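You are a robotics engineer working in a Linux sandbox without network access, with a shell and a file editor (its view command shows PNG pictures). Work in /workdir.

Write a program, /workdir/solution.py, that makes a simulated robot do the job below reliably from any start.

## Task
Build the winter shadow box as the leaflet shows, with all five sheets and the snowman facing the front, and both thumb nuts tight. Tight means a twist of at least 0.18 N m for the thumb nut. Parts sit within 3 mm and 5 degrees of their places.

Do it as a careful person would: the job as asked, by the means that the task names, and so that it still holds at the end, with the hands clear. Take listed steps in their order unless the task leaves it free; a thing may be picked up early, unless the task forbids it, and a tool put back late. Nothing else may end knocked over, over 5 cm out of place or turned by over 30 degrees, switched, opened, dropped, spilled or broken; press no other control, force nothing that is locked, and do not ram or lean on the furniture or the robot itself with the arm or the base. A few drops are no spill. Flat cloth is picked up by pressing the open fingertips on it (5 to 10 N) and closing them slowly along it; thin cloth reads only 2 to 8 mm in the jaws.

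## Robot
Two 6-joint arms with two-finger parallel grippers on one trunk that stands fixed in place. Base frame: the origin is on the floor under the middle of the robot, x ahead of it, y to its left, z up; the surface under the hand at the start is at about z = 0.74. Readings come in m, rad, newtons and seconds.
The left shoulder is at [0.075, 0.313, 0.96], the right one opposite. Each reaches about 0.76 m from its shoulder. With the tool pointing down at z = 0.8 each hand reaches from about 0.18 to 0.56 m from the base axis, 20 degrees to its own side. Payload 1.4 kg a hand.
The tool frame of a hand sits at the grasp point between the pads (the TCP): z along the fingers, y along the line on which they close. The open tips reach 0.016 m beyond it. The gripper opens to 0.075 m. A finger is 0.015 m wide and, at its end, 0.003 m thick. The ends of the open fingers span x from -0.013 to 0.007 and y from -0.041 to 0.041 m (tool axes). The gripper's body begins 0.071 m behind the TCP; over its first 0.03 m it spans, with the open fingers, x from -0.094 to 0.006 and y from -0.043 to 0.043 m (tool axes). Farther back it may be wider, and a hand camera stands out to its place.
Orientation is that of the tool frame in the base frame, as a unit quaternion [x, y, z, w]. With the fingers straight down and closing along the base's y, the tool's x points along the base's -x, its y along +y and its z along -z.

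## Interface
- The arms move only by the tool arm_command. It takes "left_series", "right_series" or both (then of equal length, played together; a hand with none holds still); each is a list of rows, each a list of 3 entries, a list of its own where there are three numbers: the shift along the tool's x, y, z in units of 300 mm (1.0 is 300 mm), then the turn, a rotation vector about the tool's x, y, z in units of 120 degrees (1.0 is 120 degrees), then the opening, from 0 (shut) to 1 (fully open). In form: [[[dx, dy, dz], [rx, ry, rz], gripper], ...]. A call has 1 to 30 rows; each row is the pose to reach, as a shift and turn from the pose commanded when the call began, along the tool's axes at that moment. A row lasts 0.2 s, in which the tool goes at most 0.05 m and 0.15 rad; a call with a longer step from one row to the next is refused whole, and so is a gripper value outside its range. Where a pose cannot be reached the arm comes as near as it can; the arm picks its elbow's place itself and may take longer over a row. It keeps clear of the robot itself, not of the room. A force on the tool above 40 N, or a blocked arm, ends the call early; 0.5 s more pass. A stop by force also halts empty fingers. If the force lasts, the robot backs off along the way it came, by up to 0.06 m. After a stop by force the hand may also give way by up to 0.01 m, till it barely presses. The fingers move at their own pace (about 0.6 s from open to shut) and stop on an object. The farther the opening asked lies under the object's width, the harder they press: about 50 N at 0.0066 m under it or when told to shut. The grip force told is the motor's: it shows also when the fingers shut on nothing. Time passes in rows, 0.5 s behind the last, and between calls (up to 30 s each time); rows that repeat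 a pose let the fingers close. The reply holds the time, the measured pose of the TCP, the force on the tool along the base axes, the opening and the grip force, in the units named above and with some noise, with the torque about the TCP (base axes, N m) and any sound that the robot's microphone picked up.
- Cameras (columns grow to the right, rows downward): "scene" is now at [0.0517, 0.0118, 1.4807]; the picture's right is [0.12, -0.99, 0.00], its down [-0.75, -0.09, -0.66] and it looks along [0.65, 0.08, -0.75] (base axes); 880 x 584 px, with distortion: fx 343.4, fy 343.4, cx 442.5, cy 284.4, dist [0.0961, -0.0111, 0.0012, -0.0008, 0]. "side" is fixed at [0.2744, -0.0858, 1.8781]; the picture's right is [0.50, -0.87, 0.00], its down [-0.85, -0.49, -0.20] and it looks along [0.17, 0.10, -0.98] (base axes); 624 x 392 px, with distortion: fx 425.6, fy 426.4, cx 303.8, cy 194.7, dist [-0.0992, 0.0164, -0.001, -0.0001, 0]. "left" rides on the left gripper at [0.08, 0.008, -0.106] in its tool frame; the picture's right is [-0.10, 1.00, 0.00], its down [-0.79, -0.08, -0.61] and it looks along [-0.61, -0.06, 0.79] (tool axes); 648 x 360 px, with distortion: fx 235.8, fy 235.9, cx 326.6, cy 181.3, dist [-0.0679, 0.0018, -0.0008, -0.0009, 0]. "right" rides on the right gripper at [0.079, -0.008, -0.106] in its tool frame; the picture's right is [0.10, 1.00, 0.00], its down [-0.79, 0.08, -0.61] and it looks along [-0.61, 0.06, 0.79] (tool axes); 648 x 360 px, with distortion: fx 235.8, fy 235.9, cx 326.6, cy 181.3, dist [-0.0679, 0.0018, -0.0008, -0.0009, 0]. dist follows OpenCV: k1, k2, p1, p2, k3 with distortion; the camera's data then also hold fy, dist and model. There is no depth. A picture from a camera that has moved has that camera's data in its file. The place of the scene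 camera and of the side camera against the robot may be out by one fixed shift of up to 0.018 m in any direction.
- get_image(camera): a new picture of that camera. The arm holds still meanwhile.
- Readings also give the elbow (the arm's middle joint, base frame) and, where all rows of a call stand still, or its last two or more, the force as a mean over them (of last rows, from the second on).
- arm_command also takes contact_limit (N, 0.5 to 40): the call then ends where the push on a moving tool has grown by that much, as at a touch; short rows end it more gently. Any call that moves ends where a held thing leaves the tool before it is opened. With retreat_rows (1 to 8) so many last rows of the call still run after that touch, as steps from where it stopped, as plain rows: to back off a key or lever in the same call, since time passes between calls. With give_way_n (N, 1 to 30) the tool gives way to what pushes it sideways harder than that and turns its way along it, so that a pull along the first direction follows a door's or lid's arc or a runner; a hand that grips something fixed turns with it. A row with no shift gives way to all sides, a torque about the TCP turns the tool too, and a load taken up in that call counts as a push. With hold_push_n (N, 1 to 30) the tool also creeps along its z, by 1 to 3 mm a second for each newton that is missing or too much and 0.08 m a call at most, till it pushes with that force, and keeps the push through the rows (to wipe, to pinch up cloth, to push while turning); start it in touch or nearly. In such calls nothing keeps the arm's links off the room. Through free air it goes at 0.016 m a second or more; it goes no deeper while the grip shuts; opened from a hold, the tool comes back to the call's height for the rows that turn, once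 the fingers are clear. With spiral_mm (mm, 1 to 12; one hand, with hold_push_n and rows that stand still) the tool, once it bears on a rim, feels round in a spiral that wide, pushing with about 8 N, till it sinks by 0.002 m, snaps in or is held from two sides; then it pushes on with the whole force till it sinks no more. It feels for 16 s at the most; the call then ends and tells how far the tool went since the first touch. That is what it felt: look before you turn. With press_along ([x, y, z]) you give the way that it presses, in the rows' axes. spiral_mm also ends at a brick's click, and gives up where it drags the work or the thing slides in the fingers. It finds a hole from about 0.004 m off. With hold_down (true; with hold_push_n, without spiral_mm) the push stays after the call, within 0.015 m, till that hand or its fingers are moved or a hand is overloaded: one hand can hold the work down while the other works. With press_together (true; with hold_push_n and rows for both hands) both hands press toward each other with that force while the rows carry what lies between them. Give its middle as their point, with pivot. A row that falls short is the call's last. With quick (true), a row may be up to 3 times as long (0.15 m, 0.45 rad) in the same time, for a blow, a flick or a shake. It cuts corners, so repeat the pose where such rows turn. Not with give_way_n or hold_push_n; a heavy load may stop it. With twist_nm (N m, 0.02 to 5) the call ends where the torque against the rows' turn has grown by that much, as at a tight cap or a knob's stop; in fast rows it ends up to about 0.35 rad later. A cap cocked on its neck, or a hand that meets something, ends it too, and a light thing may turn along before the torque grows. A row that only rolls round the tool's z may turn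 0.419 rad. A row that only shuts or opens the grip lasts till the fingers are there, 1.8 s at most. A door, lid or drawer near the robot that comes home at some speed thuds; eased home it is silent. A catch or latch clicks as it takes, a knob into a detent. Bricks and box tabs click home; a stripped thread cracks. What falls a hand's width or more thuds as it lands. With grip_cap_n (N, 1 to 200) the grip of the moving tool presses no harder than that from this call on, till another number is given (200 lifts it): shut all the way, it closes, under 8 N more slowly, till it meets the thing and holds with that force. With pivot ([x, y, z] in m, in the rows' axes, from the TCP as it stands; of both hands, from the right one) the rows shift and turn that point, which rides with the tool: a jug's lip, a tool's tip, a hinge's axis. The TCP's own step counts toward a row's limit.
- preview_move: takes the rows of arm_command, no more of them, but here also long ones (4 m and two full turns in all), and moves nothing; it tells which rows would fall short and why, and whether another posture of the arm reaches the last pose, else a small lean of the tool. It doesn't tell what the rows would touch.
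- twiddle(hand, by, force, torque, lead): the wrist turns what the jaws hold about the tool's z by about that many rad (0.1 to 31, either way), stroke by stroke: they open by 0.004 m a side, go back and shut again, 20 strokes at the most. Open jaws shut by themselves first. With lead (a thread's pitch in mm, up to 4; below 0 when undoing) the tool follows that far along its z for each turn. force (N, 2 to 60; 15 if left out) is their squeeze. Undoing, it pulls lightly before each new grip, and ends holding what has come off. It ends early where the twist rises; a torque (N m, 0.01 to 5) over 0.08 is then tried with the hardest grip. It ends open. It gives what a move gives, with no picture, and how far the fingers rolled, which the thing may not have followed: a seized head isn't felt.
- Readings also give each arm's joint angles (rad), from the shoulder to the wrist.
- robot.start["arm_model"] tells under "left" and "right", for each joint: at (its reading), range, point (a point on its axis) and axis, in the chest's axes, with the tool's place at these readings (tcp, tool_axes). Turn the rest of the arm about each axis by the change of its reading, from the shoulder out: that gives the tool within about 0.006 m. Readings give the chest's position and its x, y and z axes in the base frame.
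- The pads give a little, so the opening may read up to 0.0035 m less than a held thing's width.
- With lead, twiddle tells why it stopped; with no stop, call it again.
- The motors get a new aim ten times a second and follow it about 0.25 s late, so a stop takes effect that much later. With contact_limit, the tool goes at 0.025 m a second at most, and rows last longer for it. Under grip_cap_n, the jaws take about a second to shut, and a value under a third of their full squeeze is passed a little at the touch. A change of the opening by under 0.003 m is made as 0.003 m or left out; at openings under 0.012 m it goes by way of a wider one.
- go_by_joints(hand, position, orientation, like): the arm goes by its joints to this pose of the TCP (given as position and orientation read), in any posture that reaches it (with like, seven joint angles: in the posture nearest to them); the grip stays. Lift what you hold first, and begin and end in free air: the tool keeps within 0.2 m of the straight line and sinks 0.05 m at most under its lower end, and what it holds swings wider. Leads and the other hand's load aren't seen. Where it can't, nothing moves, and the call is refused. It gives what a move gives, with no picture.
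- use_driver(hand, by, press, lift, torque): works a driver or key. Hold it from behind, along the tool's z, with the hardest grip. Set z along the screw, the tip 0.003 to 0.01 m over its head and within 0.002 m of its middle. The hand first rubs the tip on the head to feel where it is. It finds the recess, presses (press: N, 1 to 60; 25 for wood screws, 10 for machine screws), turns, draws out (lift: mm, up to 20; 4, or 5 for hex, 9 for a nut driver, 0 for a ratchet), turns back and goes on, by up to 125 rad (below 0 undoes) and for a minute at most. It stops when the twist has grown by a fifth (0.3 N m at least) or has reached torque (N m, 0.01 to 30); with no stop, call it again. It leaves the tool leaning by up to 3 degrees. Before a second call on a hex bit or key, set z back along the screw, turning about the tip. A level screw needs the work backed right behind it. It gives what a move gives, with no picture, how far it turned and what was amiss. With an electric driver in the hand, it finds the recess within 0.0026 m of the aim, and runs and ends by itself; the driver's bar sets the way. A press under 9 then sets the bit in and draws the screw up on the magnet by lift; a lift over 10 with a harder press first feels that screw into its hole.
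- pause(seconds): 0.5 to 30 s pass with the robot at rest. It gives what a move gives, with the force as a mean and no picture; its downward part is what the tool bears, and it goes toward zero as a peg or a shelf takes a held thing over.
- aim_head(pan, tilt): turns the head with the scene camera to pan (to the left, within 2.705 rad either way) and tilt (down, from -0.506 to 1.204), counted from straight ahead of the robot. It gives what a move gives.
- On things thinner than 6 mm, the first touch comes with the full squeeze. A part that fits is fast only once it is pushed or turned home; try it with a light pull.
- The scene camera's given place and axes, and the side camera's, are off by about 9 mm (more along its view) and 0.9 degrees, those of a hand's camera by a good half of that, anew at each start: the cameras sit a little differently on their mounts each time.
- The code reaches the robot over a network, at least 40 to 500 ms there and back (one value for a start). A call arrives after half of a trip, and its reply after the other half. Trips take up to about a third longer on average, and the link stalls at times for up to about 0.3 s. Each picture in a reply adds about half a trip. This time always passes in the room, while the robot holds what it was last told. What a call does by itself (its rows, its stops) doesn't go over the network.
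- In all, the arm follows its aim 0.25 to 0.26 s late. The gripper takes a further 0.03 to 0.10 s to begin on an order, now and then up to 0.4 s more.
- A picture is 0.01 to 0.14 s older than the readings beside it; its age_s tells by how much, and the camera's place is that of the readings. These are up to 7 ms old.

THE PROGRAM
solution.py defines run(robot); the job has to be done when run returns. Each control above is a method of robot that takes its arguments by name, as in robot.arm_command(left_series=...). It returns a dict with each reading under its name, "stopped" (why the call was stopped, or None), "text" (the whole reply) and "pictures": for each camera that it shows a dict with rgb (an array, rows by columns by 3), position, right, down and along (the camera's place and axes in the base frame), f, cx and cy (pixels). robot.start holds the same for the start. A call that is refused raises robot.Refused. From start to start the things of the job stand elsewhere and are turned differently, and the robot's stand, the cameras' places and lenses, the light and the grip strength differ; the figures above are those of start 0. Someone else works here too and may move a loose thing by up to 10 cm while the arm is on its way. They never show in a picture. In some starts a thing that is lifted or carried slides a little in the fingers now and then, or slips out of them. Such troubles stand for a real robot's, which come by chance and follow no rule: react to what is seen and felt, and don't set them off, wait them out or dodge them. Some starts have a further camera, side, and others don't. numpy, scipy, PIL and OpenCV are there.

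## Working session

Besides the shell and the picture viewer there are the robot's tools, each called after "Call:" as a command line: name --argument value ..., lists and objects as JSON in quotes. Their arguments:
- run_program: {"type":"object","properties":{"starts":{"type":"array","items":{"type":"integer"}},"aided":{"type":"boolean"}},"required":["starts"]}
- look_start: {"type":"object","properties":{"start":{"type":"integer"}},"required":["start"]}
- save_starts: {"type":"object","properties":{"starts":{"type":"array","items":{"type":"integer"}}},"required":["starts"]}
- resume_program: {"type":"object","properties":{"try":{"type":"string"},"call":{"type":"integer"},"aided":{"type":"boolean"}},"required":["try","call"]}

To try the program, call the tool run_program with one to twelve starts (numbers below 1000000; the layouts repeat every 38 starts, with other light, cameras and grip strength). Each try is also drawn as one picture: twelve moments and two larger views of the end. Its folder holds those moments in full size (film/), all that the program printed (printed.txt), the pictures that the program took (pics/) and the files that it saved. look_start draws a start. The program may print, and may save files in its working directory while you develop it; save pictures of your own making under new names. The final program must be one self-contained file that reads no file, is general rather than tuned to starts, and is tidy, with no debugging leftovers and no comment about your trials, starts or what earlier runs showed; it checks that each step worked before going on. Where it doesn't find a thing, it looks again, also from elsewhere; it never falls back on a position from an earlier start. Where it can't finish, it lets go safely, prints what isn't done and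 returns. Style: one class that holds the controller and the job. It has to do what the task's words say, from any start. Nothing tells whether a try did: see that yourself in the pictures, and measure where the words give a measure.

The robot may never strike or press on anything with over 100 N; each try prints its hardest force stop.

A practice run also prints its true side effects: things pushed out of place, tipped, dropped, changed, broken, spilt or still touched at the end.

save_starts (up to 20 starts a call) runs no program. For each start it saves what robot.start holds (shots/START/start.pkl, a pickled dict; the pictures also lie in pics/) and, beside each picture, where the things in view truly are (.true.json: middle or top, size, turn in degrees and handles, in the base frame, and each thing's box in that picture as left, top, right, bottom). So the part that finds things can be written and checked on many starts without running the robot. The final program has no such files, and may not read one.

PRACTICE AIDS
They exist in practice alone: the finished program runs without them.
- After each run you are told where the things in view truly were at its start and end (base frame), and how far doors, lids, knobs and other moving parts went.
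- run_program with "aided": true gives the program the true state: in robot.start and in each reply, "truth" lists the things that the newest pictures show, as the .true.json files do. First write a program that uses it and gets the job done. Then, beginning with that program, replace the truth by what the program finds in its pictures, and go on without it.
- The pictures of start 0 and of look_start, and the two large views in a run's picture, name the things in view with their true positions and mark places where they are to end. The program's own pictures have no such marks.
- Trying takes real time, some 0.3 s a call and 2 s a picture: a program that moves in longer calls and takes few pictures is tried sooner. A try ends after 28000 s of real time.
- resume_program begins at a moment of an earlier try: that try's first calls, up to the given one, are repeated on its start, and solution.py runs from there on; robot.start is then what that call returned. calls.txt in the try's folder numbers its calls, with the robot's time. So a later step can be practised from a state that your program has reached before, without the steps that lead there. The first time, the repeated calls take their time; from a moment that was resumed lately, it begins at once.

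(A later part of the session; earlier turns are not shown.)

```bash
cd /workdir; cat src/j_job.py src/z_run.py; cat dev.py; cat mk.py
```

```text
    # ------------------------------------------------------------ the job

    def prepare(self):
        """Finds the box and all parts, and calibrates both arms against the box."""
        for hand in SIDE:
            self.park(hand)
        for pan in (0.0, -0.3, 0.3):
            self.note(self.robot.aim_head(pan=pan, tilt=1.0))
            view = self.snap("scene")
            if self.find_box(view) and self.sight_box(view) and self.find_sheets(view):
                break
        else:
            raise Trouble("the box and its sheets are nowhere to be seen")
        self.back = self.box[0, 3] + BOARD_HIGH[0]
        for name in ("roof", *FIGURES, *NUTS):
            self.find_in(view, name)
        for hand, s in SIDE.items():
            self.grip(hand, JAW)
            calibrated = self.calibrate_eye(hand)
            seen = 0
            for yaw, elevation, reach in ((20, 50, 0.33), (60, 60, 0.3), (-10, 35, 0.3), (35, 70, 0.28), (80, 45, 0.3),
                                          (70, 30, 0.46), (10, 55, 0.27), (45, 40, 0.27)):
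                view = self.look_at(hand, apply(self.box, (-0.01, 0, 0.05)), -s * yaw * DEG, elevation * DEG, reach)
                seen += self.sight_box(view, search=seen < 2 or reach > 0.4)
                calibrated = calibrated or self.calibrate_eye(hand)
                if seen == 6:
                    break
            if seen < 3 or not calibrated:
                raise Trouble(f"the {hand} hand's camera cannot be calibrated")
            self.park(hand)
        self.back = self.box[0, 3] + BOARD_HIGH[0] + 0.01
        self.home_of_box = self.box
        missing = [name for name in PARTS if name not in self.things]
        if missing:
            self.find(*missing)

    def move_both(self, goals, force=None):
        """Moves both hands at once, in straight lines and about as far each; force holds what each is to exert."""
        count = max(len(between(self.tool(hand), goals[hand], 0.008, 0.04)) for hand in SIDE)
        shares = np.arange(1, count + 2).clip(max=count) / count
        paths = {hand: self.leg(hand, self.joints(hand), self.solve(hand, goals[hand]), True, shares) for hand in SIDE}
        return self.drive(paths, force and {hand: [force[hand]] * len(shares) for hand in SIDE})

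    def haul(self, starts, goals, press):
        """Slides the board with both hands, which go level from their starts to their goals and press down a little."""
        ways = {hand: apply(goals[hand], PINCH) - apply(starts[hand], PINCH) for hand in SIDE}
        steps = math.ceil(max(map(np.linalg.norm, ways.values())) / 0.012)
        force = {hand: 3.5 * unit(way) - [0, 0, press] for hand, way in ways.items()}
        for k in itertools.chain(range(1, steps + 1), [steps] * 8):
            poses = {hand: [pose(ways[hand] * share / steps) @ starts[hand] for share in (k - 0.5, k)] for hand in SIDE}
            if not self.drive({hand: [self.solve(hand, T) for T in poses[hand]] for hand in SIDE},
                              {hand: [force[hand]] * 2 for hand in SIDE}):
                break
            misses = {hand: apply(poses[hand][1], PINCH) - apply(self.tool(hand), PINCH) for hand in SIDE}
            print("DBG haul", k, [(m*1000).round(1).tolist() for m in misses.values()], [f.round(1).tolist() for f in force.values()]) if k % 4 == 0 or k == steps else 0
            for hand, miss in misses.items():
                force[hand] = np.clip(force[hand] + miss * [80, 60, 0], -16, 16)
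            if k == steps and all(misses[hand] @ unit(ways[hand]) < 0.002 for hand in SIDE):
                break
        self.move_both({hand: self.tool(hand) for hand in SIDE}, {hand: [0, 0.7 * s, 0] for hand, s in SIDE.items()})

    def find_board_again(self, expected):
        """After the board has been slid to about a known pose, lifts the hands away and has them look where it is."""
        self.state[48:] = *expected[:2, 3], heading(expected)
        self.loosen_box(0.005, 0.02)
        for hand in SIDE:
            self.straight(hand, self.within_reach(hand, shifted(self.tool(hand), dz=0.09)))
            self.park(hand)
        for _ in range(2):
            seen = 0
            for hand, s in SIDE.items():
                for yaw in (20, 60):
                    view = self.look_at(hand, apply(self.box, (0, 0, 0.06)), -s * yaw * DEG, 60 * DEG, 0.27, PARTS)
                    seen += self.sight_box(view, search=True)
                self.park(hand)
            if seen > 1:
                return
            self.find_box(self.snap("scene"))
        raise Trouble("the box is not found again")

    def draw_board_near(self):
        """Pulls the board, by the frame's walls, to where the hands reach all of the box from above."""
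        shift = WORK_X - self.box[0, 3]
        for hand in SIDE:
            self.park(hand)
        for hand in SIDE:
            self.grip(hand, 0.046)
            self.travel(hand, self.off_wall(hand, self.wall_grips()[hand]))
            self.sight_box(self.snap(hand))
        self.move_both(self.wall_grips())
        held = [0.018 < self.grip(hand, 0.0, 40) < 0.026 for hand in SIDE]
        before = {hand: self.tool(hand) for hand in SIDE}
        if all(held):
            self.haul(before, {hand: shifted(T, dx=shift - 0.004) for hand, T in before.items()}, 2.0)
        slid = np.mean([apply(self.tool(hand), PINCH) - apply(before[hand], PINCH) for hand in SIDE], 0)
        for hand in SIDE:
            self.grip(hand, 0.05)
        self.move_both({hand: self.off_wall(hand, self.tool(hand)) for hand in SIDE})
        self.find_board_again(shifted(self.box, *slid[:2]))
        self.find("roof", *FIGURES, *NUTS)

    @staticmethod
    def off_wall(hand, T):
        """A tool pose just clear of a wall that is gripped at T, with the wrist turned away from the other arm."""
        R = rx(-SIDE[hand] * 5 * DEG) @ rz(-SIDE[hand] * 9 * DEG) @ T[:3, :3]
        return pose(apply(T, PINCH) + [-0.035, 0.004 * SIDE[hand], 0.015], R) @ pose(-PINCH)

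    def wall_grips(self):
        return {hand: self.box @ pose((WALL_FRONT + 0.014, s * WALL_MIDDLE, 0.05), aim(0, 42 * DEG)) @ pose(-PINCH)
                for hand, s in SIDE.items()}

    def hinders_pull(self, name):
        """Whether a loose thing would be swept along, might topple off the board, or is in the hands' way."""
        T, part = self.where(name), PARTS[name]
        solids, x, y = moved_solids(T, part.solids), *apply(inv(self.box), T[:3, 3])[:2]
        if lies(T) or x < BOARD_LOW[0] + 0.011 or y < BOARD_LOW[1] + 0.011:
            movers = moved_solids(self.box, BOARD_SOLIDS[:1]) + moved_solids(self.where("roof"), ROOF.solids)
            points = solid_points(solids)
            if any(distance(points + [way, 0, 0], 0.0, movers) < 0.015
                   for way in np.linspace(0, self.box[0, 3] - WORK_X, 12)):
                return True
        return any(self.clearance(hand, self.solve(hand, T), 0.05, solids) < 0.008
                   for hand, grip in self.wall_grips().items() for T in (grip, self.off_wall(hand, grip)))

    def clear_the_way(self):
        for _ in range(8):
            name = next((name for name in FIGURES + NUTS if self.hinders_pull(name)), None)
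            if name is None:
                return
            self.examine(name)
            self.set_aside(name, self.fetch(name, lambda: self.plan_aside(name)))
        raise Trouble("the way for the board cannot be cleared")

    @staticmethod
    def edge_pushes(box):
        """The tool poses in which the shut fingertips stand on the table and bear on the board's front edge."""
        return {hand: box @ pose((BOARD_LOW[0] - 0.003, s * 0.18, 0.001), ry(-5 * DEG) @ aim(-s * 90 * DEG))
                @ pose((0, 0, -0.016)) for hand, s in SIDE.items()}

    def push_board_back(self):
        """Pushes the board, by its front edge, to where it was found."""
        for _ in range(3):
            starts, goals = self.edge_pushes(shifted(self.box, dx=-0.008)), self.edge_pushes(self.home_of_box)
            if max(goals[hand][0, 3] - starts[hand][0, 3] for hand in SIDE) < 0.018:
                return
            for hand in SIDE:
                self.park(hand)
                self.grip(hand, 0.0, 20)
            for hand, T in starts.items():
                self.travel(hand, shifted(T, dx=-0.004, dz=0.03))
                self.straight(hand, T, 0.006, force=[0, 0, -1.5])
            self.haul(starts, goals, 1.5)
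            self.move_both({hand: shifted(self.tool(hand), dx=-0.012, dz=0.012) for hand in SIDE})
            self.find_board_again(self.home_of_box)
            print("DBG pushed", untwist(inv(self.home_of_box) @ self.box)*1000)

    def sits(self, name):
        """Whether a part's noted pose is that of its seat."""
        T, seat = self.things[name].pose, SEATS[name][0]
        turn = wrap(heading(T) - heading(seat)) if name == "snowman" else 0.0
        print("DBG sits", name, (T[:3, 3] - seat[:3, 3])*1000, round(turn/DEG,1), self.dbg_error(name))
        return np.linalg.norm(T[:3, 3] - seat[:3, 3]) < 0.0045 and abs(turn) < 3 * DEG and not lies(T)

    def figure_sits(self, name):
        self.face_known = self.face_known and name != "snowman"
        for yaw in (0, 25, -25):
            if self.inspect(name, yaw * DEG, 40 * DEG) and (name != "snowman" or self.face_known):
                return self.sits(name)
        return False

    def fit_figure(self, name):
        self.examine(name)
        plan = self.bring(name, SEATS[name], 0.03)
        self.insert(name, plan, 0.011, 0.001, 0.003)
        self.lower(name, plan, 0.0, 2.0)
        self.let_go(plan.hand, plan.release)
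        return self.figure_sits(name)

    def fit_sheet(self, name):
        plan = self.bring(name, SEATS[name], 0.118)
        self.straight(plan.hand, self.within_reach(plan.hand, shifted(self.tool(plan.hand), dz=0.1)))
        self.insert(name, plan, 0.107, 0.085, 0.006)
        if all(self.lower(name, plan, 0.0, force, 0.008) > 0.004 for force in (3.0, 7.0, 12.0)):
            raise Trouble(f"the {name} sheet sticks in its slot")
        self.let_go(plan.hand, 0.012)
        self.put(name, self.box @ SEATS[name][0])
        view = self.snap(plan.hand)
        self.sight_box(view)
        seated = self.refit(name, view) and self.sits(name)
        if seated:
            self.put(name, self.box @ SEATS[name][0])
        return seated

    def roof_sits(self):
        """Measures how the roof lies on the frame, which the sightings of the box rely on from then on."""
        self.roof_known = False
        self.roof_known = any(self.inspect("roof", yaw * DEG, 45 * DEG, 0.26) and self.sits("roof") for yaw in (0, 25))
        return self.roof_known

    def fit_roof(self, name):
        plan = self.bring(name, SEATS[name], 0.04)
        self.insert(name, plan, 0.023, 0.008, 0.004)
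        if all(self.lower(name, plan, 0.0, force) > 0.003 for force in (3.0, 7.0, 12.0)):
            raise Trouble("the roof sticks on the studs")
        self.let_go(plan.hand, plan.release)
        return self.roof_sits()

    def on_stud(self, name):
        return np.linalg.norm(self.things[name].pose[:3, 3] - SEATS[name][0][:3, 3]) < 0.011

    def height_on_stud(self, name):
        """Looks from the side how far over the roof a nut sits on its stud; it is endless if the nut is not there."""
        for yaw in (None, 0.0):
            view, seat = self.close_view(name, yaw, 30 * DEG), self.box @ SEATS[name][0]
            fit = max((fit_pose([view], NUT.outline, shifted(seat, dz=up), [0.0007, 0.0007, 0.004, 0.02, 0.02, 1e-4],
                                self.solids(name), reaches=(5, 4, 3, 2, 2)) for up in (0, PERCH)),
                      key=lambda fit: fit.match)
            offset = fit.pose[:3, 3] - seat[:3, 3]
            print("DBG on stud", round(fit.match, 2), fit.count, offset*1000, self.dbg_error(name, fit.pose))
            if fit.match > 0.65 and np.linalg.norm(offset[:2]) < 0.004:
                return offset[2]
        return math.inf

    def fit_nut(self, name):
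        """Sets a nut over its stud, where it sinks as far as the thread, and screws it down."""
        if not self.on_stud(name):
            self.examine(name)
        if not self.on_stud(name):
            plan = self.bring(name, SEATS[name], 0.028)
            inward = -np.sign(plan.goal[1, 3])
            self.rest_and_measure(name, plan, [shifted(plan.goal, x * MM, inward * y * MM)
                                               for x, y in ((-18, 22), (18, 22), (0, 28), (-28, 4), (28, 4))])
            self.insert(name, plan, 0.0145, PERCH - 0.001, 0.0034)
            self.let_go(plan.hand, plan.release)
        self.put(name, self.box @ shifted(SEATS[name][0], dz=PERCH))
        if self.height_on_stud(name) == math.inf:
            self.find(name)
            return False
        self.screw_down(name)
        self.roof_sits()
        return self.height_on_stud(name) < PERCH / 2

    def over_stud(self, name, height, yaw):
        """The upright tool pose that grips a nut which is at some height on its stud."""
        return pose(apply(self.box @ SEATS[name][0], (0, 0, height + 0.0105)), aim(yaw)) @ pose(-PINCH)

    def stroke_range(self, name, hand):
        """The yaws from which and to which a hand can turn a nut clockwise in one go."""
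        reached = [min(self.reserve(hand, self.over_stud(name, height, yaw)) for height in (0, 0.008)) > 0.02
                   for yaw in STROKE_YAWS]
        runs = [[yaw for yaw, _ in run] for good, run in itertools.groupby(zip(STROKE_YAWS, reached), lambda pair: pair[1])
                if good]
        run = max(runs, key=len, default=[0.0])
        spare = max(0.0, run[-1] - run[0] - 3.7) / 2
        return run[-1] - spare, run[0] + spare

    def roll(self, hand, name, height, start, end, push=0.0, **options):
        """Turns a hand about a stud. Tells whether it came to the end."""
        yaws = np.linspace(start, end, 1 + math.ceil(abs(end - start) / 0.135))
        path = [self.solve(hand, self.over_stud(name, height, yaw)) for yaw in (*yaws[1:], end)]
        return self.drive({hand: path}, {hand: [np.array([0, 0, -push])] * len(path)}, **options)

    def yaw(self, hand, near_to):
        return near_to + wrap(heading(self.tool(hand), 1) - math.pi / 2 - near_to)

    def screw_down(self, name):
        """Turns a nut down its thread, stroke by stroke, and tightens it."""
        hand = max(SIDE, key=lambda hand: np.subtract(*self.stroke_range(name, hand))
                   + SIDE[hand] * (self.box @ SEATS[name][0])[1, 3])
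        (start, end), height = self.stroke_range(name, hand), PERCH
        print("DBG strokes", hand, round(start/DEG), round(end/DEG))
        if start - end < 1.0:
            raise Trouble(f"no hand can turn the {name}")
        self.park(OTHER[hand])
        self.grip(hand, 0.044)
        self.travel(hand, self.within_reach(hand, self.over_stud(name, height + 0.025, start)))
        self.sight_box(self.snap(hand))
        self.straight(hand, self.over_stud(name, height, start), 0.006)
        tight = False
        for _ in range(math.ceil(60 / (start - end))):
            if not 0.02 < self.grip(hand, 0.0) < 0.028:
                break
            free = self.roll(hand, name, height, start, end, 1.5, twist_nm=0.25)
            print("DBG stroke", free, self.reading[hand + "_ft_torque"], self.reading[hand + "_ft_force"], round(self.opening(hand),4), untwist(inv(self.over_stud(name, height, end)) @ self.tool(hand))[:3]*1000)
            if not free or self.reading[hand + "_ft_torque"][2] > 0.2:
                tight = self.tighten(hand, name, height, end)
            yaw = self.yaw(hand, (start + end) / 2)
            height = max(0.0, height - THREAD_PITCH * (start - yaw) / (2 * math.pi))
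            self.straight(hand, self.tool(hand))
            self.grip(hand, 0.04)
            if tight:
                break
            self.roll(hand, name, height, yaw, start)
        self.grip(hand, 0.044)
        self.put(name, self.box @ shifted(SEATS[name][0], dz=0.0 if tight else PERCH))
        self.straight(hand, self.within_reach(hand, shifted(self.tool(hand), dz=0.03)), 0.006)
        if not tight:
            raise Trouble(f"the {name} does not come tight")

    def tighten(self, hand, name, height, end):
        """Turns a gripped nut on in small steps, as far as the stroke's end. Tells whether it is tight.

        The torque that is read includes the wrist's friction; the pads slip at about 0.55 N m.
        """
        yaw, torques = self.yaw(hand, end + 1.8), [0.0]
        while len(torques) < 16 and yaw > end - 0.03 and min(torques[-2:]) < 0.4:
            yaw -= 3 * DEG
            self.roll(hand, name, height, yaw + 3 * DEG, yaw, 1.5)
            torques.append(self.reading[hand + "_ft_torque"][2])
        print("DBG torques", torques)
        return sorted(torques + [0.0])[-2] > (0.33 if len(torques) == 16 else 0.399)

    def complete(self, name):
        """Puts a part in its place, and again if it slips from the hand or is seen not to sit right."""
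        for _ in range(4):
            try:
                if (self.fit_figure if name in FIGURES else self.fit_sheet if name in SLOTS
                        else self.fit_nut if name in NUTS else self.fit_roof)(name):
                    self.done.append(name)
                    return
            except Dropped:
                self.find(name)
        raise Trouble(f"the {name} does not stay in its place")

    def put_back(self, hand):
        """Returns what a hand holds to where it was taken from."""
        name, plan = self.held(hand), self.arms[hand].plan
        plan.goal, plan.rise, plan.final = plan.origin, 0.03, False
        self.hover(name, plan, 0.018, exact=False)
        self.lower(name, plan, 0.0, 1.5)
        self.let_go(hand, plan.opening)

    def attempt(self, step, *arguments):
        """Runs a step. Tells whether it came to its end, and says why if not."""
        try:
            step(*arguments)
            return True
        except (Trouble, self.robot.Refused) as trouble:
            print(f"{step.__name__.replace('_', ' ')} failed: {trouble}")
            traceback.print_exc(file=__import__("sys").stdout)  # DBG
            return False

    def build(self):
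        self.prepare()
        self.mark("prepared")  # DBG
        self.clear_the_way()
        self.mark("cleared")  # DBG
        for _ in range(3):
            if self.box[0, 3] > WORK_X + 0.015:
                self.draw_board_near()
        self.mark("pulled")  # DBG
        for name in SEATS:
            self.complete(name)
            self.mark(name)  # DBG

    def check_figures(self):
        for name in FIGURES:
            if name in self.done and not self.figure_sits(name):
                self.done.remove(name)
                self.complete(name)

    def work(self):
        self.attempt(self.build)
        for hand in filter(self.held, SIDE):
            self.attempt(self.put_back, hand)
        if self.home_of_box is not None:
            self.attempt(self.push_board_back)
            self.attempt(self.check_figures)
        for hand in SIDE:
            self.attempt(self.park, hand)
        missing = [name for name in SEATS if name not in self.done]
        print("Not done: " + ", ".join(missing) if missing else "The shadow box is built and both nuts are tight.")


def run(robot):
    ShadowBoxBuilder(robot).work()


import pickle, base64, traceback, time, zlib
np.set_printoptions(precision=1, suppress=True, linewidth=200, legacy='1.25')
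TRUE = {"snowman": "snowman", "fir": "fir figure", "roof": "roof", "first nut": "nut", "second nut": "nut"}
def dbg_angles(T): return 'yaw %.0f pitch %.0f' % (wrap(heading(T, 1) - math.pi / 2) / DEG, math.atan2(-T[2, 0], -T[2, 2]) / DEG)
class Counted:
    def __init__(s, robot, n=0): s.r, s.n, s.start, s.Refused, s.truth = robot, n, robot.start, robot.Refused, robot.start.get('truth', [])
    def __getattr__(s, k):
        def call(**kw):
            s.n += 1
            r = getattr(s.r, k)(**kw)
            if k == 'get_image': s.truth = r.get('truth', [])
            return r
        return call
class Dev(ShadowBoxBuilder):
    views = []; log = []
    def snap(self, camera):
        v = super().snap(camera); print(f'[{self.robot.n} p{len(Dev.views)}]', end=' ')
        Dev.views.append((camera, cv2.imencode('.png', v.rgb)[1], {k: x for k, x in vars(v).items() if k not in ('rgb', 'soft', 'covered')}, self.robot.truth, pickle.dumps(self.pack())))
        return v
    def send(self, series, **o):
        r = super().send(series, **o)
        for h in series: Dev.log.append((h, inverse(h, self.arms[h].sent), self.arms[h].q, self.reading[h + '_ft_force'], self.reading[h + '_ft_torque']))
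        return r
    def pack(self): return {k: v for k, v in vars(self).items() if k != 'robot'}
    def mark(self, tag):
        print(f'\n=== {tag} call {self.robot.n} clock {self.reading["clock"]} cpu {time.process_time():.0f}')
        pickle.dump(self.pack(), open(f'state_{self.robot.n}.pkl', 'wb'))
    def dbg_error(self, name, T=None):
        """truth minus estimate (mm), both taken against the box; then yaw and tilt"""
        T = self.where(name) if T is None else T
        ts = [t for t in self.robot.truth if TRUE.get(name, name + ' sheet') in t['name']]
        if not ts: return ''
        for f in self.robot.truth:
            if 'box frame' in f['name']: self.gauge = pose((*f['centre'][:2], .74), rz((f['yaw'] + 90) * DEG))
        if not hasattr(self, 'gauge') or np.shape(self.gauge) != (4, 4): return ''
        T = inv(self.box) @ T; c = apply(T, (0, 0, ts[0]['size'][2] / 2)); G = inv(self.gauge)
        t = min(ts, key=lambda t: np.linalg.norm(c - apply(G, t['centre'])))
        return f"TRUE {(apply(G, t['centre']) - c) * 1000} yaw {wrap((t['yaw'] - 90) * DEG + heading(G)) / DEG:.0f} vs {heading(T) / DEG:.1f} tilt {t['tilt']} vs {math.acos(min(1, T[2, 2])) / DEG:.0f}"
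def run(robot):
    b = Dev.__new__(Dev)
    if STATE: vars(b).update(pickle.loads(zlib.decompress(base64.b64decode(STATE)))); b.robot = Counted(robot, CALL)
    else: b.__init__(Counted(robot))
    try: body(b)
    except Exception: print(traceback.format_exc())
    finally: b.mark('end'); pickle.dump((Dev.views, Dev.log), open('rec.pkl', 'wb'))
import sys,glob,re,base64,zlib
src=''.join(open(f).read() for f in sorted(glob.glob('/workdir/src/[a-y]_*.py')))
if sys.argv[1]=='final':
    src=''.join(l for l in src.splitlines(True) if 'DBG' not in l)+open('/workdir/src/z_run.py').read()
else:
    st,call=None,0
    if len(sys.argv)>2:
        call=int(sys.argv[3]); st=base64.b64encode(zlib.compress(open(f'/workdir/runs/{sys.argv[2]}/state_{call}.pkl','rb').read())).decode()
    src+=open('/workdir/dev.py').read()+f'STATE={st!r}\nCALL={call}\n'+open(sys.argv[1]).read()
compile(src,'solution.py','exec'); open('/workdir/solution.py','w').write(src)
```

```bash
cd /workdir; cat lib.py | head -50; grep -v "^\[.*DBG sight\|haul" runs/037_start7/printed.txt | cut -c1-220 | head -70; grep "DBG sight" runs/037_start7/printed.txt | head -30 | cut -c1-150
```

```text
import glob
for _f in sorted(glob.glob('/workdir/src/[a-d]_*.py')): exec(compile(open(_f).read(),_f,'exec'))
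import pickle,time
from common import grid,save,start,truth
np.set_printoptions(precision=2,suppress=True,linewidth=200)
def tcp_of(rd,h): return pose(rd[h+'_position'],Rotation.from_quat(rd[h+'_orientation']).as_matrix())
def draw(v,pts,s=3,col=(255,0,0),im=None):
    if im is None: im=cv2.resize(v.rgb,None,fx=s,fy=s,interpolation=cv2.INTER_CUBIC)
    for u in project(v,pts): cv2.circle(im,tuple(((u+.5)*s-.5).round().astype(int).tolist()),1,col,-1)
    return im
def load_class(extra=''):
    src=''.join(open(f).read() for f in sorted(glob.glob('/workdir/src/[e-x]_*.py')))+extra
    open('/tmp/cls.py','w').write(src); exec(compile(src,'/tmp/cls.py','exec'),globals()); return ShadowBoxBuilder
def replay(run,fy,extra='',verbose=False):
    st,rec,log=pickle.load(open(f'runs/{run}/rec.pkl','rb')); cur=[None]
    b=load_class(extra)(SimpleNamespace(start=st,get_image=lambda camera:cur[0])); b.state[48:50]=.513,fy
    return b,cur,rec
def from_state(run,call):
    cls=load_class(open('/workdir/dev.py').read().split('def run(')[0]); b=Dev.__new__(Dev); np.set_printoptions(precision=3)
    vars(b).update(pickle.load(open(f'runs/{run}/state_{call}.pkl','rb'))); b.robot=SimpleNamespace(truth=[],n=0); return b
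def from_pic(run,k,_c={}):
    if run not in _c: _c[run]=pickle.load(open(f'runs/{run}/rec.pkl','rb'))[0]
    cam,png,d,tr,st=_c[run][k]
    cls=load_class(open('/workdir/dev.py').read().split('def run(')[0]); b=Dev.__new__(Dev); vars(b).update(pickle.loads(st)); b.robot=SimpleNamespace(truth=tr,n=0)
    v=SimpleNamespace(**d); v.rgb=cv2.imdecode(png,1); v.soft=cv2.GaussianBlur(np.sqrt(v.rgb.astype(np.float32)+12),(0,0),.6); v.covered=np.zeros(v.rgb.shape[:2],np.uint8); b.mark_robot(v)
    return b,v
DBG sheets [1, 4, 0, 3, 2] [0.4 0.8 0.9 1.  0.9]
DBG find roof scene [(0.98, 0.93, 0.78, False), (0.56, 0.27, 0.29, False)]
DBG find snowman scene [(0.82, 0.73, 1.0, True), (0.46, 0.45, 0.5, True), (0.43, 0.54, 0.33, True)]
DBG find fir scene [(0.61, 0.89, 1.0, True), (0.54, 0.44, 1.0, False), (0.51, 0.4, 0.25, False)]
DBG find first nut scene [(0.85, 0.93, 1.0, False), (0.83, 0.94, 1.0, False)]
DBG find second nut scene [(0.83, 0.94, 1.0, False)]
DBG sight right 0.03 0.51 599 [-3.9  7.5 11.4 -5.4 -5.1 16.5]
DBG sight right 0.03 0.48 614 [ -1.4 -14.    2.5 -24.1 -32.9  -3.2]
DBG sight right 0.03 0.61 563 [-15.   -9.6  -1.5 -43.4  36.4   2.6]
DBG sight right 0.03 0.76 655 [ -1.2  -2.1  -5.3 -17.4  -6.7  -3.2]
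DBG sight right 0.03 0.9 608 [ -6.4  -5.9 -12.3 -14.9  19.3  -2.7]

=== prepared call 43 clock 78.1 cpu 12

=== cleared call 43 clock 78.1 cpu 12
DBG sight right 0.03 0.56 456 [  6.8   4.8   3.4  32.7 -52.2  30.5]
DBG stop None ["right hand out of reach, approached as far as the arm can: row 1 (row 1: the arm would meet the robot's body; short by 0.007 m and 0.017 rad)"]
DBG stop None ["right hand out of reach, approached as far as the arm can: row 5 (row 5: the arm would meet the robot's body; short by 0.011 m and 0.052 rad)"]
DBG find roof scene [(0.98, 0.93, 0.77, False), (0.53, 0.34, 0.38, False)]
DBG find snowman scene [(0.84, 0.76, 1.01, True), (0.51, 0.39, 0.57, True)]
DBG find fir scene [(0.61, 0.86, 1.0, True), (0.54, 0.5, 1.0, False), (0.52, 0.47, 0.48, False)]
DBG find first nut scene [(0.85, 0.95, 1.0, False)]
DBG find second nut scene [(0.85, 0.93, 1.0, False)]

=== pulled call 89 clock 159.7 cpu 18
DBG refit snowman 0.4 175 [0.2 1.1 1.3] TRUE [ 1.  -1.  -1.4] yaw -95 vs 87.0 tilt 95 vs 95
DBG find snowman scene [(0.52, 0.39, 0.53, True), (0.47, 0.37, 0.43, True)]
DBG find snowman scene [(0.78, 0.75, 1.0, True), (0.52, 0.29, 0.55, True)]
DBG refit snowman 0.53 161 [-11.1 -13.   -0. ] TRUE [11.5 13.4  0.1] yaw -95 vs 86.9 tilt 95 vs 95
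DBG find snowman scene [(0.51, 0.38, 0.57, True), (0.46, 0.32, 0.51, True)]
DBG find snowman scene [(0.77, 0.75, 1.0, True), (0.52, 0.34, 0.54, True)]
DBG refit snowman 0.42 139 [-1.5  0.3 -0. ] TRUE [0.7 0.  0.3] yaw -95 vs 87.0 tilt 95 vs 96
DBG find snowman scene [(0.58, 0.47, 0.93, True), (0.53, 0.41, 0.52, True)]
DBG find snowman scene [(0.79, 0.7, 0.99, True), (0.52, 0.29, 0.56, True)]
DBG sight right 0.03 0.72 231 [ -8.   -3.2 -14.1  -6.1  44.2  11.4]
DBG refit snowman 0.57 176 [-9.1 -6.2 -0.2] TRUE [11.4  6.3  0.1] yaw -95 vs 87.1 tilt 95 vs 95
DBG find snowman scene [(0.53, 0.5, 0.55, True)]
DBG find snowman scene [(0.79, 0.69, 1.0, True), (0.51, 0.41, 0.47, True)]
DBG refit snowman 0.42 150 [-14.1   2.5   0.3] TRUE [14.6 -2.2 -0.3] yaw -95 vs 86.9 tilt 95 vs 95
DBG find snowman scene [(0.52, 0.39, 0.56, True)]
DBG find snowman scene [(0.76, 0.69, 1.01, True), (0.52, 0.39, 0.6, True)]
build failed: the snowman cannot be made out
Traceback (most recent call last):
  File "solution.py", line 2058, in attempt
    step(*arguments)
    ~~~~^^^^^^^^^^^^
  File "solution.py", line 2075, in build
    self.complete(name)
    ~~~~~~~~~~~~~^^^^^^
  File "solution.py", line 2039, in complete
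    if (self.fit_figure if name in FIGURES else self.fit_sheet if name in SLOTS
       ~~~~~~~~~~~~~~~~~~~~~~~~~~~~~~~~~~~~~~~~~~~~~~~~~~~~~~~~~~~~~~~~~~~~~~~~
  File "solution.py", line 1894, in fit_figure
    self.examine(name)
    ~~~~~~~~~~~~^^^^^^
  File "solution.py", line 1294, in examine
    raise Trouble(f"the {name} cannot be made out")
<run_path>.Trouble: the snowman cannot be made out
DBG pushed [ -31.4  -17.4    0.     0.     0.  -183.5]
DBG pushed [  4.5 -11.    0.    0.    0.  -79.4]
Not done: snowman, fir, night sky, village, fir wood, snowdrift, front arch, roof, first nut, second nut

=== end call 218 clock 428.6 cpu 48
[4 p0] DBG sight scene 0.07 0.82 758 [  0.   -0.   16.3   0.1 -13.9   0. ]
[6 p1] [8 p2] DBG sight left 0.15 0.83 498 [ -6.2  -7.5   1.1 -33.9 -24.1  14.3]
[10 p3] DBG sight left 0.15 0.89 560 [-1.2 -1.2 -1.6 -3.   0.9 -4.7]
[12 p4] DBG sight left 0.0 0.76 461 [-1.8  0.3  0.  -4.5  2.3 -0.1]
[14 p5] DBG sight left 0.0 0.94 462 [ 0.1 -0.5  0.1 -4.7  1.9 -4.5]
[16 p6] DBG sight left 0.0 0.86 470 [ 0.3 -0.4  0.2 -0.8 -3.2 -1.4]
[18 p7] DBG sight left 0.15 0.78 534 [  3.    2.3   3.3  12.2 -11.4  -1. ]
[21 p8] [23 p9] DBG sight right 0.15 0.83 530 [  2.   19.   10.4  53.3 -29.4 -19.2]
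[27 p10] DBG sight right 0.15 0.85 570 [ 19.1  19.2  29.1  38.7 -41.    1.7]
[29 p11] DBG sight right 0.0 0.43 465 [ -1.1  -0.2   1.4 -32.8  28.  -51.6]
DBG sight right 0.03 0.51 599 [-3.9  7.5 11.4 -5.4 -5.1 16.5]
[33 p12] DBG sight right 0.0 0.4 495 [ -0.6  -0.9  -1.4   6.2  11.9 -24.2]
DBG sight right 0.03 0.48 614 [ -1.4 -14.    2.5 -24.1 -32.9  -3.2]
[35 p13] DBG sight right 0.0 0.34 488 [  1.5   0.3  -0.   -4.2 -19.7  -5.9]
DBG sight right 0.03 0.61 563 [-15.   -9.6  -1.5 -43.4  36.4   2.6]
[37 p14] DBG sight right 0.15 0.8 604 [  3.2 -28.8 -36.5 -20.1  66.4 -40.3]
[39 p15] DBG sight right 0.0 0.7 547 [ -1.1  -2.4  -5.3 -21.4  -7.9 -10.1]
DBG sight right 0.03 0.76 655 [ -1.2  -2.1  -5.3 -17.4  -6.7  -3.2]
[42 p16] DBG sight right 0.0 0.59 494 [-5.6 -4.8  4.  -7.1 12.6 -5. ]
DBG sight right 0.03 0.9 608 [ -6.4  -5.9 -12.3 -14.9  19.3  -2.7]
[46 p17] DBG sight left 0.0 0.87 348 [ 1.1  0.  -0.2 -0.8  1.9 -1.3]
[50 p18] DBG sight right 0.0 0.43 375 [  0.2  -0.5  -0.5 -12.5   6.7   1.1]
DBG sight right 0.03 0.56 456 [  6.8   4.8   3.4  32.7 -52.2  30.5]
[79 p19] DBG sight left 0.15 0.81 608 [  0.  -10.    0.    1.2  -1.4  20.3]
[81 p20] DBG sight left 0.15 0.92 523 [ 0.3  0.1 -0.1 -1.3 -4.1  0.2]
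[85 p21] DBG sight right 0.15 0.85 684 [-1.   0.3 -0.7  5.5 -1.5  4.9]
[87 p22] DBG sight right 0.15 0.88 538 [-0.5  3.3  2.6 -2.2  6.6  1.2]
[89 p23] DBG sight scene 0.07 0.82 672 [ 11.1  10.   14.2   1.9 -15.8  29.1]
[93 p24] DBG sight right 0.0 0.0 0 [0. 0. 0. 0. 0. 0.]
[94 p25] DBG sight scene 0.07 0.82 667 [ 11.1  10.   14.3   1.9 -16.4  28.8]
```

```bash
cd /workdir; cat t50.py; cat runs/037_start7/calls.txt | sed -n 18,45p | cut -c1-200; python3 t50.py 037_start7 "[9,10,11,12,13,14,15,16,18,21,22]" 0.138 2>&1 | tail -30
```

```text
from lib import *
import sys
run=sys.argv[1]
for k in eval(sys.argv[2]):
    b,v=from_pic(run,k); h=v.camera; np.set_printoptions(precision=2)
    fit=fit_box(v,b.box,b.solids(),0.15)
    seen=inv(v.pose)@fit.pose
    B=pose((.513,float(sys.argv[3]),.74)); cam=B@inv(seen)
    raw=b.read_tool(h)@b.arms[h].eye
    d=untwist(cam@inv(raw)); 
    print(k,h,round(fit.match,2),'q',b.arms[h].q,'play',b.arms[h].play,'cam-raw',((cam[:3,3]-raw[:3,3])*1000).round(1),(d[3:]*1000).round(0),'F',b.reading[h+'_ft_force'], 'age',v.__dict__.get('age'))
18 32.5 s get_image
19 37.3 s arm_command
20 38.1 s arm_command
21 38.2 s get_image
22 44.1 s arm_command
23 44.2 s get_image
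24 47.9 s arm_command
25 47.9 s get_image
26 48.1 s get_image
27 48.2 s get_image
28 52.9 s arm_command
29 53.0 s get_image
30 56.8 s arm_command
31 56.9 s get_image
32 57.0 s get_image
33 57.2 s get_image
34 60.0 s arm_command
35 60.0 s get_image
36 64.8 s arm_command
37 64.9 s get_image
38 68.8 s arm_command
39 68.9 s get_image
40 71.8 s arm_command
41 71.9 s get_image
42 72.1 s get_image
43 78.1 s arm_command
44 79.1 s arm_command
45 84.3 s arm_command
9 right 0.83 q [0.96 0.7  1.03 1.   1.83 0.56] play [ 1.    0.57 -0.92 -1.    0.85  0.94] cam-raw [  9.7 -11.6  -5.3] [-56.  42.  17.] F [-1.5, -4.2, -1.8] age None
10 right 0.85 q [ 0.75  1.    0.36  1.35  1.48 -0.27] play [-0.47  0.61  1.   -0.18 -1.   -1.  ] cam-raw [ -0.2 -16.1 -23.8] [-100.  106.   21.] F [-4.2, -2.1, -1.0] age None
11 right 0.65 q [1.14 1.15 0.52 1.19 2.22 1.2 ] play [ 0.98  0.4   0.98 -0.61  1.    1.  ] cam-raw [ 12.  -15.7  -9.1] [-69.  41.  14.] F [-0.7, -4.8, -0.1] age None
12 right 0.85 q [0.85 0.96 0.38 1.35 1.61 0.19] play [-0.73 -1.   -0.85 -1.   -1.   -1.  ] cam-raw [  3.2 -14.4  -6.1] [-42.  35.  24.] F [-2.5, -2.8, -1.9] age None
13 right 0.86 q [ 0.74  1.    0.45  1.26  1.44 -0.33] play [-0.79 -0.44  1.   -1.   -1.   -1.  ] cam-raw [  4.2 -12.4  -7.1] [-46.  46.  22.] F [-3.2, -2.4, -0.8] age None
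14 right 0.8 q [ 0.76 -0.16  1.96  0.63  1.46 -0.18] play [ 1.   -1.    1.   -0.51  1.    1.  ] cam-raw [ 7.5 -8.3 -5.9] [-53.  41.  20.] F [1.9, 2.3, 1.7] age None
15 right 0.76 q [1.   0.77 1.1  0.73 1.95 0.71] play [ 1.    0.31 -1.    1.    1.    1.  ] cam-raw [ 11.4 -12.8  -7.7] [-65.  42.  16.] F [-3.2, -5.9, -1.8] age None
16 right 0.9 q [0.82 0.78 1.   0.84 1.55 0.02] play [-0.69 -1.    1.    0.27 -1.   -1.  ] cam-raw [  8.4 -10.3  -4.4] [-53.  46.  22.] F [-5.1, -3.9, -2.1] age None
18 right 0.53 q [ 0.81  0.6   1.82 -0.04  1.91  0.55] play [-0.7   0.22  0.06  0.78 -0.24  0.37] cam-raw [ 10.4   9.8 -10.2] [-65.  64. -26.] F [0.2, 0.3, 2.0] age None
21 right 0.85 q [1.05 0.75 0.97 1.11 1.73 0.64] play [ 1.    0.21  0.31 -0.33  1.    1.  ] cam-raw [133.2   5.2  -4.4] [-61.  40.  -6.] F [-3.0, -5.0, -1.2] age None
22 right 0.88 q [ 0.93  0.61  1.23  0.95  1.51 -0.14] play [-0.46 -1.    1.   -1.   -1.   -1.  ] cam-raw [130.7   4.   -4.5] [-55.  45.   3.] F [3.8, 4.8, 1.1] age None
```

```bash
cd /workdir; ls runs/037_start7/pics | head -50 | tr '\n' ' '; cat > t55.py <<'E'
from lib import *
import json,sys
run=sys.argv[1]
for f in sorted(glob.glob(f'runs/{run}/pics/*right.json'))[:22]:
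    j=json.load(open(f)); print(f[-16:],np.round(j['position'],4).tolist(),np.round(j['along'],3).tolist(),j.get('age_s'))
E
python3 t55.py 037_start7
```

```text
000_left.json 000_left.png 000_right.json 000_right.png 000_scene.json 000_scene.png 000_side.json 000_side.png 005_scene.json 005_scene.png 007_left.json 007_left.png 010_left.json 010_left.png 012_left.json 012_left.png 015_left.json 015_left.png 017_left.json 017_left.png 020_left.json 020_left.png 022_left.json 022_left.png 026_right.json 026_right.png 029_right.json 029_right.png 031_right.json 031_right.png 032_right.json 032_right.png 033_right.json 033_right.png 036_right.json 036_right.png 038_right.json 038_right.png 039_right.json 039_right.png 040_right.json 040_right.png 043_right.json 043_right.png 045_right.json 045_right.png 048_right.json 048_right.png 050_right.json 050_right.png s/000_right.json [0.2252, -0.3952, 1.1013] [0.594, 0.05, -0.803] 0.05
s/026_right.json [0.1595, -0.3967, 1.1178] [0.586, -0.183, -0.79] 0.047
s/029_right.json [0.2544, 0.0512, 1.0029] [0.826, 0.372, -0.423] 0.039
s/031_right.json [0.3934, -0.041, 1.0397] [0.424, 0.785, -0.451] 0.053
s/032_right.json [0.3931, -0.0412, 1.0381] [0.42, 0.784, -0.458] 0.026
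s/033_right.json [0.3932, -0.0411, 1.0382] [0.42, 0.784, -0.457] 0.043
s/036_right.json [0.2266, 0.1891, 0.9078] [0.976, -0.064, -0.21] 0.029
s/038_right.json [0.3199, 0.0141, 1.0502] [0.653, 0.607, -0.453] 0.049
s/039_right.json [0.3202, 0.0145, 1.0514] [0.655, 0.61, -0.446] 0.022
s/040_right.json [0.3203, 0.0145, 1.0514] [0.654, 0.61, -0.446] 0.029
s/043_right.json [0.4052, -0.0369, 1.0173] [0.366, 0.816, -0.447] 0.043
s/045_right.json [0.2431, -0.1602, 1.0416] [0.516, 0.834, -0.196] 0.053
s/048_right.json [0.2656, 0.1045, 0.9488] [0.923, 0.285, -0.259] 0.043
s/050_right.json [0.3484, 0.0001, 0.9775] [0.581, 0.717, -0.385] 0.034
s/051_right.json [0.3484, 0.0, 0.9775] [0.58, 0.718, -0.386] 0.051
s/061_right.json [0.3111, 0.0149, 0.8508] [0.962, 0.26, -0.089] 0.022
s/062_right.json [0.3112, 0.015, 0.8508] [0.962, 0.26, -0.088] 0.028
s/103_right.json [0.2085, 0.0721, 1.0082] [0.742, 0.409, -0.531] 0.036
s/104_right.json [0.2085, 0.0721, 1.0081] [0.743, 0.408, -0.53] 0.043
s/107_right.json [0.2908, -0.0281, 0.9981] [0.34, 0.776, -0.532] 0.053
s/112_right.json [0.4121, -0.2633, 0.9094] [0.793, 0.128, -0.596] 0.033
s/113_right.json [0.4124, -0.2633, 0.9093] [0.794, 0.128, -0.594] 0.05
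```

```bash
cd /workdir; cat > t56.py <<'E'
from lib import *
import json,sys
run='037_start7'; ims=[]
for k,f in ((9,'029'),(10,'033'),(11,'036'),(12,'040'),(13,'043'),(14,'045'),(15,'048'),(16,'051')):
    b,v=from_pic(run,k); h=v.camera
    j=json.load(open(f'runs/{run}/pics/{f}_right.json')); j['rgb']=v.rgb; w=make_view(j); w.camera='right'; w.covered=v.covered
    B=pose((.513,.138,.74))
    # start from typical offset
    w2=SimpleNamespace(**vars(w)); w2.pose=pose(w.pose[:3,3]+[.008,-.012,-.006],rotv([-.055,.043,.018])@w.pose[:3,:3])
    sol=moved_solids(B@inv(b.box),b.solids())
    fit=fit_box(w2,B,sol,0.15); seen=inv(w2.pose)@fit.pose; cam=B@inv(seen)
    d=untwist(cam@inv(w.pose)); np.set_printoptions(precision=2)
    print(k,round(fit.match,2),b.arms[h].q,b.read_joints(h),((cam[:3,3]-w.pose[:3,3])*1000).round(1),(d[3:]*1000).round(0))
    if k in(10,12):
        w2.pose=cam; ims.append(draw(w2,apply(B,np.vstack([FRAME_OUTLINE,BOARD_OUTLINE])[:,:3]),2))
save('a',np.vstack(ims))
E
python3 t56.py
```

```text
9 0.83 [0.96 0.7  1.03 1.   1.83 0.56] [0.96 0.7  1.03 1.01 1.83 0.56] [ 10.  -11.6  -5.4] [-59.  44.  15.]
10 0.84 [ 0.75  1.    0.36  1.35  1.48 -0.27] [ 0.75  1.    0.35  1.34  1.48 -0.27] [  1.6 -15.  -21.1] [-91.  96.  17.]
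11 0.63 [1.14 1.15 0.52 1.19 2.22 1.2 ] [1.14 1.15 0.52 1.19 2.22 1.2 ] [ 12.2 -15.9  -9.8] [-70.  43.  15.]
12 0.85 [0.85 0.96 0.38 1.35 1.61 0.19] [0.85 0.96 0.39 1.35 1.61 0.19] [  3.5 -13.9  -9. ] [-52.  45.  19.]
13 0.85 [ 0.74  1.    0.45  1.26  1.44 -0.33] [ 0.74  1.    0.45  1.26  1.44 -0.33] [  4.8 -11.9  -7.6] [-47.  48.  18.]
14 0.8 [ 0.76 -0.16  1.96  0.63  1.46 -0.18] [ 0.76 -0.16  1.95  0.63  1.46 -0.18] [ 8.3 -7.5 -6.1] [-55.  43.  19.]
15 0.76 [1.   0.77 1.1  0.73 1.95 0.71] [1.   0.77 1.1  0.73 1.95 0.71] [ 12.  -13.   -8.3] [-65.  43.  18.]
16 0.9 [0.82 0.78 1.   0.84 1.55 0.02] [0.82 0.78 1.   0.85 1.55 0.02] [ 9.4 -9.7 -4.6] [-53.  46.  20.]
```

```bash
cd /workdir; cat > t57.py <<'E'
from lib import *
ims=[cv2.imread(f'runs/037_start7/pics/{f}_right.png')[...,::-1] for f in ('031','032','033','043')]
save('b',np.vstack([np.hstack(ims[:2]),np.hstack(ims[2:])]))
E
python3 t57.py; cat runs/037_start7/pics/033_right.json | head -c 900; grep -o '"range": *[^]]*]' -r start0 2>/dev/null | head -3; python3 - <<'E'
import pickle
s=pickle.load(open('/workdir/shots/0/start.pkl','rb'))
print(s['arm_model']['right'])
E
```

```text
{"position": [0.3932, -0.0411, 1.0382], "right": [-0.8969, 0.4353, -0.0781], "down": [0.1376, 0.4425, 0.8861], "along": [0.4203, 0.7841, -0.4568], "f": 235.8, "cx": 326.6, "cy": 181.3, "fy": 235.9, "dist": [-0.0679, 0.0018, -0.0008, -0.0009, 0], "model": "radial", "age_s": 0.043}{'at': [-0.45466, 0.10332, 0.0, 1.65318, 1.3905, 1.58162, -0.44593], 'range': [[-2.58309, 3.01942], [-1.53589, 2.05949], [0.0, 0.0], [0.03491, 3.05433], [-1.53589, 1.53589], [0.03491, 3.10669], [-2.05949, 2.05949]], 'point': [[0.06, -0.3, -0.0409], [0.078, -0.3088, 0.0], [0.078, -0.3088, 0.0], [0.1024, -0.3207, 0.2626], [0.3287, -0.4313, 0.2763], [0.3638, -0.4485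, 0.2021], [0.328, -0.4314, 0.167]], 'axis': [[0.0, 0.0, 1.0], [0.4392, 0.8984, 0.0], [0.0, 0.0, 0.0], [0.4392, 0.8984, 0.0], [0.4392, 0.8984, 0.0], [-0.8984, 0.4392, 0.0055], [-0.0097, -0.0073, -0.9999]], 'slides': [False, False, False, False, False, False, False], 'tcp': [0.2827, -0.432, 0.0365], 'tool_axes': [[-0.9999, 0.0088, 0.0096], [0.0087, 0.9999, -0.0074], [-0.0097, -0.0073, -0.9999]]}
```

View /workdir/v/b.png

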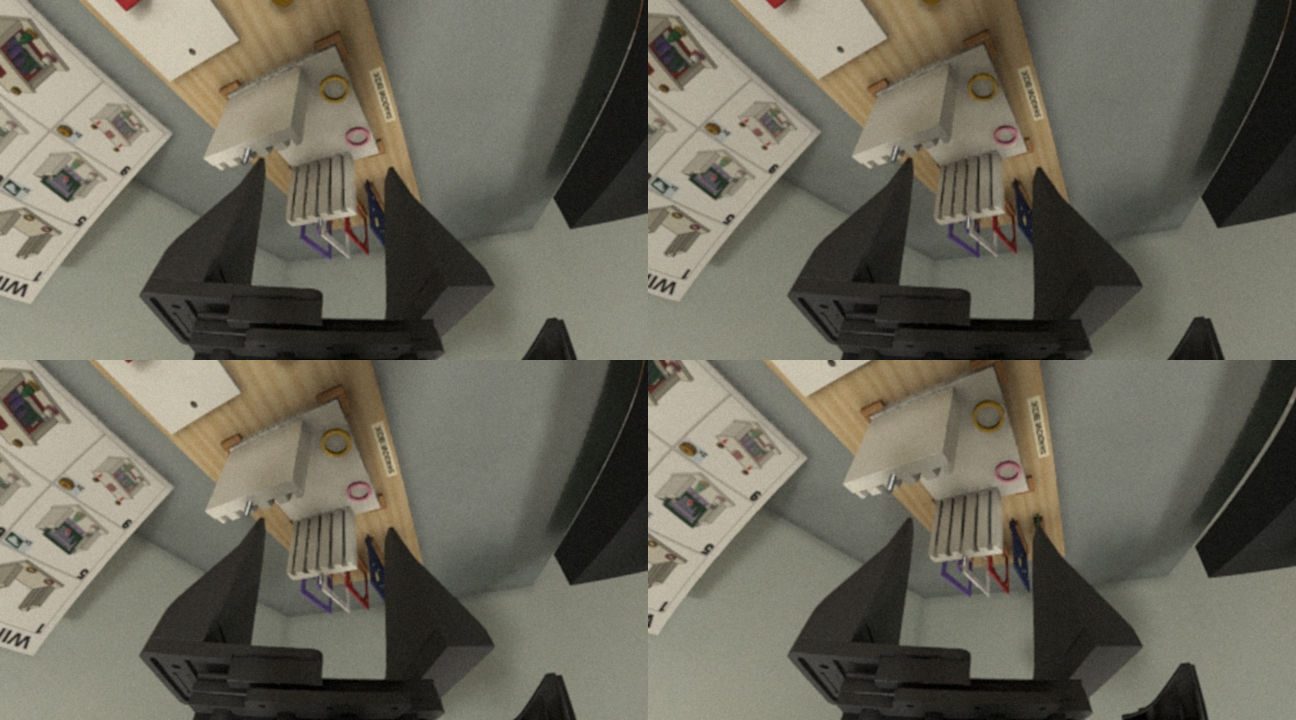

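```bash
cd /workdir; cat > t56.py <<'E'
from lib import *
import json,sys
run='037_start7'; ims=[]
for k,f in ((10,'031'),(10,'032'),(10,'033'),(12,'038'),(12,'039'),(12,'040'),(16,'050'),(16,'051')):
    b,v=from_pic(run,k); h=v.camera
    j=json.load(open(f'runs/{run}/pics/{f}_right.json')); j['rgb']=cv2.imread(f'runs/{run}/pics/{f}_right.png')[...,::-1].copy(); w=make_view(j); w.camera='right'; w.covered=v.covered
    B=pose((.513,.138,.74))
    w2=SimpleNamespace(**vars(w)); w2.pose=pose(w.pose[:3,3]+[.008,-.012,-.006],rotv([-.055,.043,.018])@w.pose[:3,:3])
    sol=moved_solids(B@inv(b.box),b.solids())
    fit=fit_box(w2,B,sol,0.15); seen=inv(w2.pose)@fit.pose; cam=B@inv(seen)
    d=untwist(cam@inv(w.pose)); np.set_printoptions(precision=2)
    print(k,f,round(fit.match,2),j['age_s'],((cam[:3,3]-w.pose[:3,3])*1000).round(1),(d[3:]*1000).round(0), inverse(h,w.pose@inv(b.arms[h].eye)))
log=pickle.load(open(f'runs/{run}/rec.pkl','rb'))[1]
np.set_printoptions(precision=3)
for l in log[8:24]: print(l[0],l[1],l[2])
E
python3 t56.py
```

```text
10 031 0.85 0.053 [  0.5 -15.8 -25.2] [-107.  115.   17.] [ 0.75  0.97  0.42  1.32  1.49 -0.27]
10 032 0.86 0.026 [  1.3 -15.4 -22.7] [-99. 106.  18.] [ 0.75  0.97  0.42  1.32  1.48 -0.27]
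10 033 0.84 0.043 [  1.6 -15.  -21.1] [-91.  96.  17.] [ 0.75  0.97  0.42  1.32  1.48 -0.27]
12 038 0.85 0.049 [  3.5 -13.9 -10.2] [-58.  50.  19.] [0.85 0.95 0.4  1.35 1.61 0.19]
12 039 0.86 0.022 [  3.9 -14.2  -9.1] [-51.  46.  20.] [0.85 0.95 0.39 1.35 1.61 0.19]
12 040 0.85 0.029 [  3.5 -13.9  -9. ] [-52.  45.  19.] [0.85 0.95 0.39 1.35 1.61 0.19]
16 050 0.9 0.034 [ 9.2 -9.6 -4.7] [-53.  45.  19.] [0.82 0.78 1.   0.84 1.55 0.02]
16 051 0.9 0.051 [ 9.4 -9.7 -4.6] [-53.  46.  20.] [0.82 0.78 1.   0.84 1.55 0.02]
left [-0.405 -0.22   2.064  1.043  0.972 -1.213] [-0.392 -0.199  2.046  1.055  0.997 -1.199]
left [-0.585 -0.032  1.738  1.412  1.578 -0.156] [-0.573 -0.047  1.761  1.401  1.567 -0.164]
right [-0.566 -0.068  1.758  1.449  1.56  -0.146] [-0.566 -0.056  1.754  1.443  1.567 -0.161]
right [0.966 0.725 1.016 0.988 1.838 0.569] [0.962 0.703 1.03  1.005 1.829 0.561]
right [ 0.74   1.002  0.365  1.447  1.475 -0.281] [ 0.746  0.997  0.354  1.341  1.485 -0.271]
right [1.144 1.165 0.518 1.176 2.233 1.214] [1.139 1.15  0.516 1.187 2.218 1.199]
right [0.844 0.993 0.323 1.396 1.604 0.181] [0.849 0.965 0.387 1.354 1.613 0.193]
right [ 0.736  1.007  0.447  1.259  1.431 -0.34 ] [ 0.743  1.     0.45   1.258  1.442 -0.325]
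right [ 0.762 -0.175  1.973  0.613  1.472 -0.165] [ 0.757 -0.155  1.955  0.63   1.463 -0.18 ]
right [1.005 0.793 1.084 0.739 1.967 0.722] [0.997 0.771 1.1   0.73  1.951 0.709]
right [0.811 0.806 0.975 0.859 1.54  0.   ] [0.818 0.783 0.996 0.845 1.552 0.017]
right [-0.515 -0.034  1.712  1.379  1.53  -0.138] [-0.506 -0.017  1.695  1.372  1.539 -0.128]
left [-0.585 -0.032  1.738  1.412  1.578 -0.156] [-0.578 -0.042  1.749  1.403  1.569 -0.159]
left [ 0.182  0.326  2.403 -0.364  1.491  0.09 ] [ 0.18   0.309  2.393 -0.344  1.499  0.086]
right [-0.515 -0.034  1.712  1.379  1.53  -0.138] [-0.507 -0.019  1.698  1.373  1.538 -0.127]
right [ 0.805  0.621  1.834 -0.067  1.903  0.539] [ 0.812  0.598  1.819 -0.044  1.913  0.553]
```

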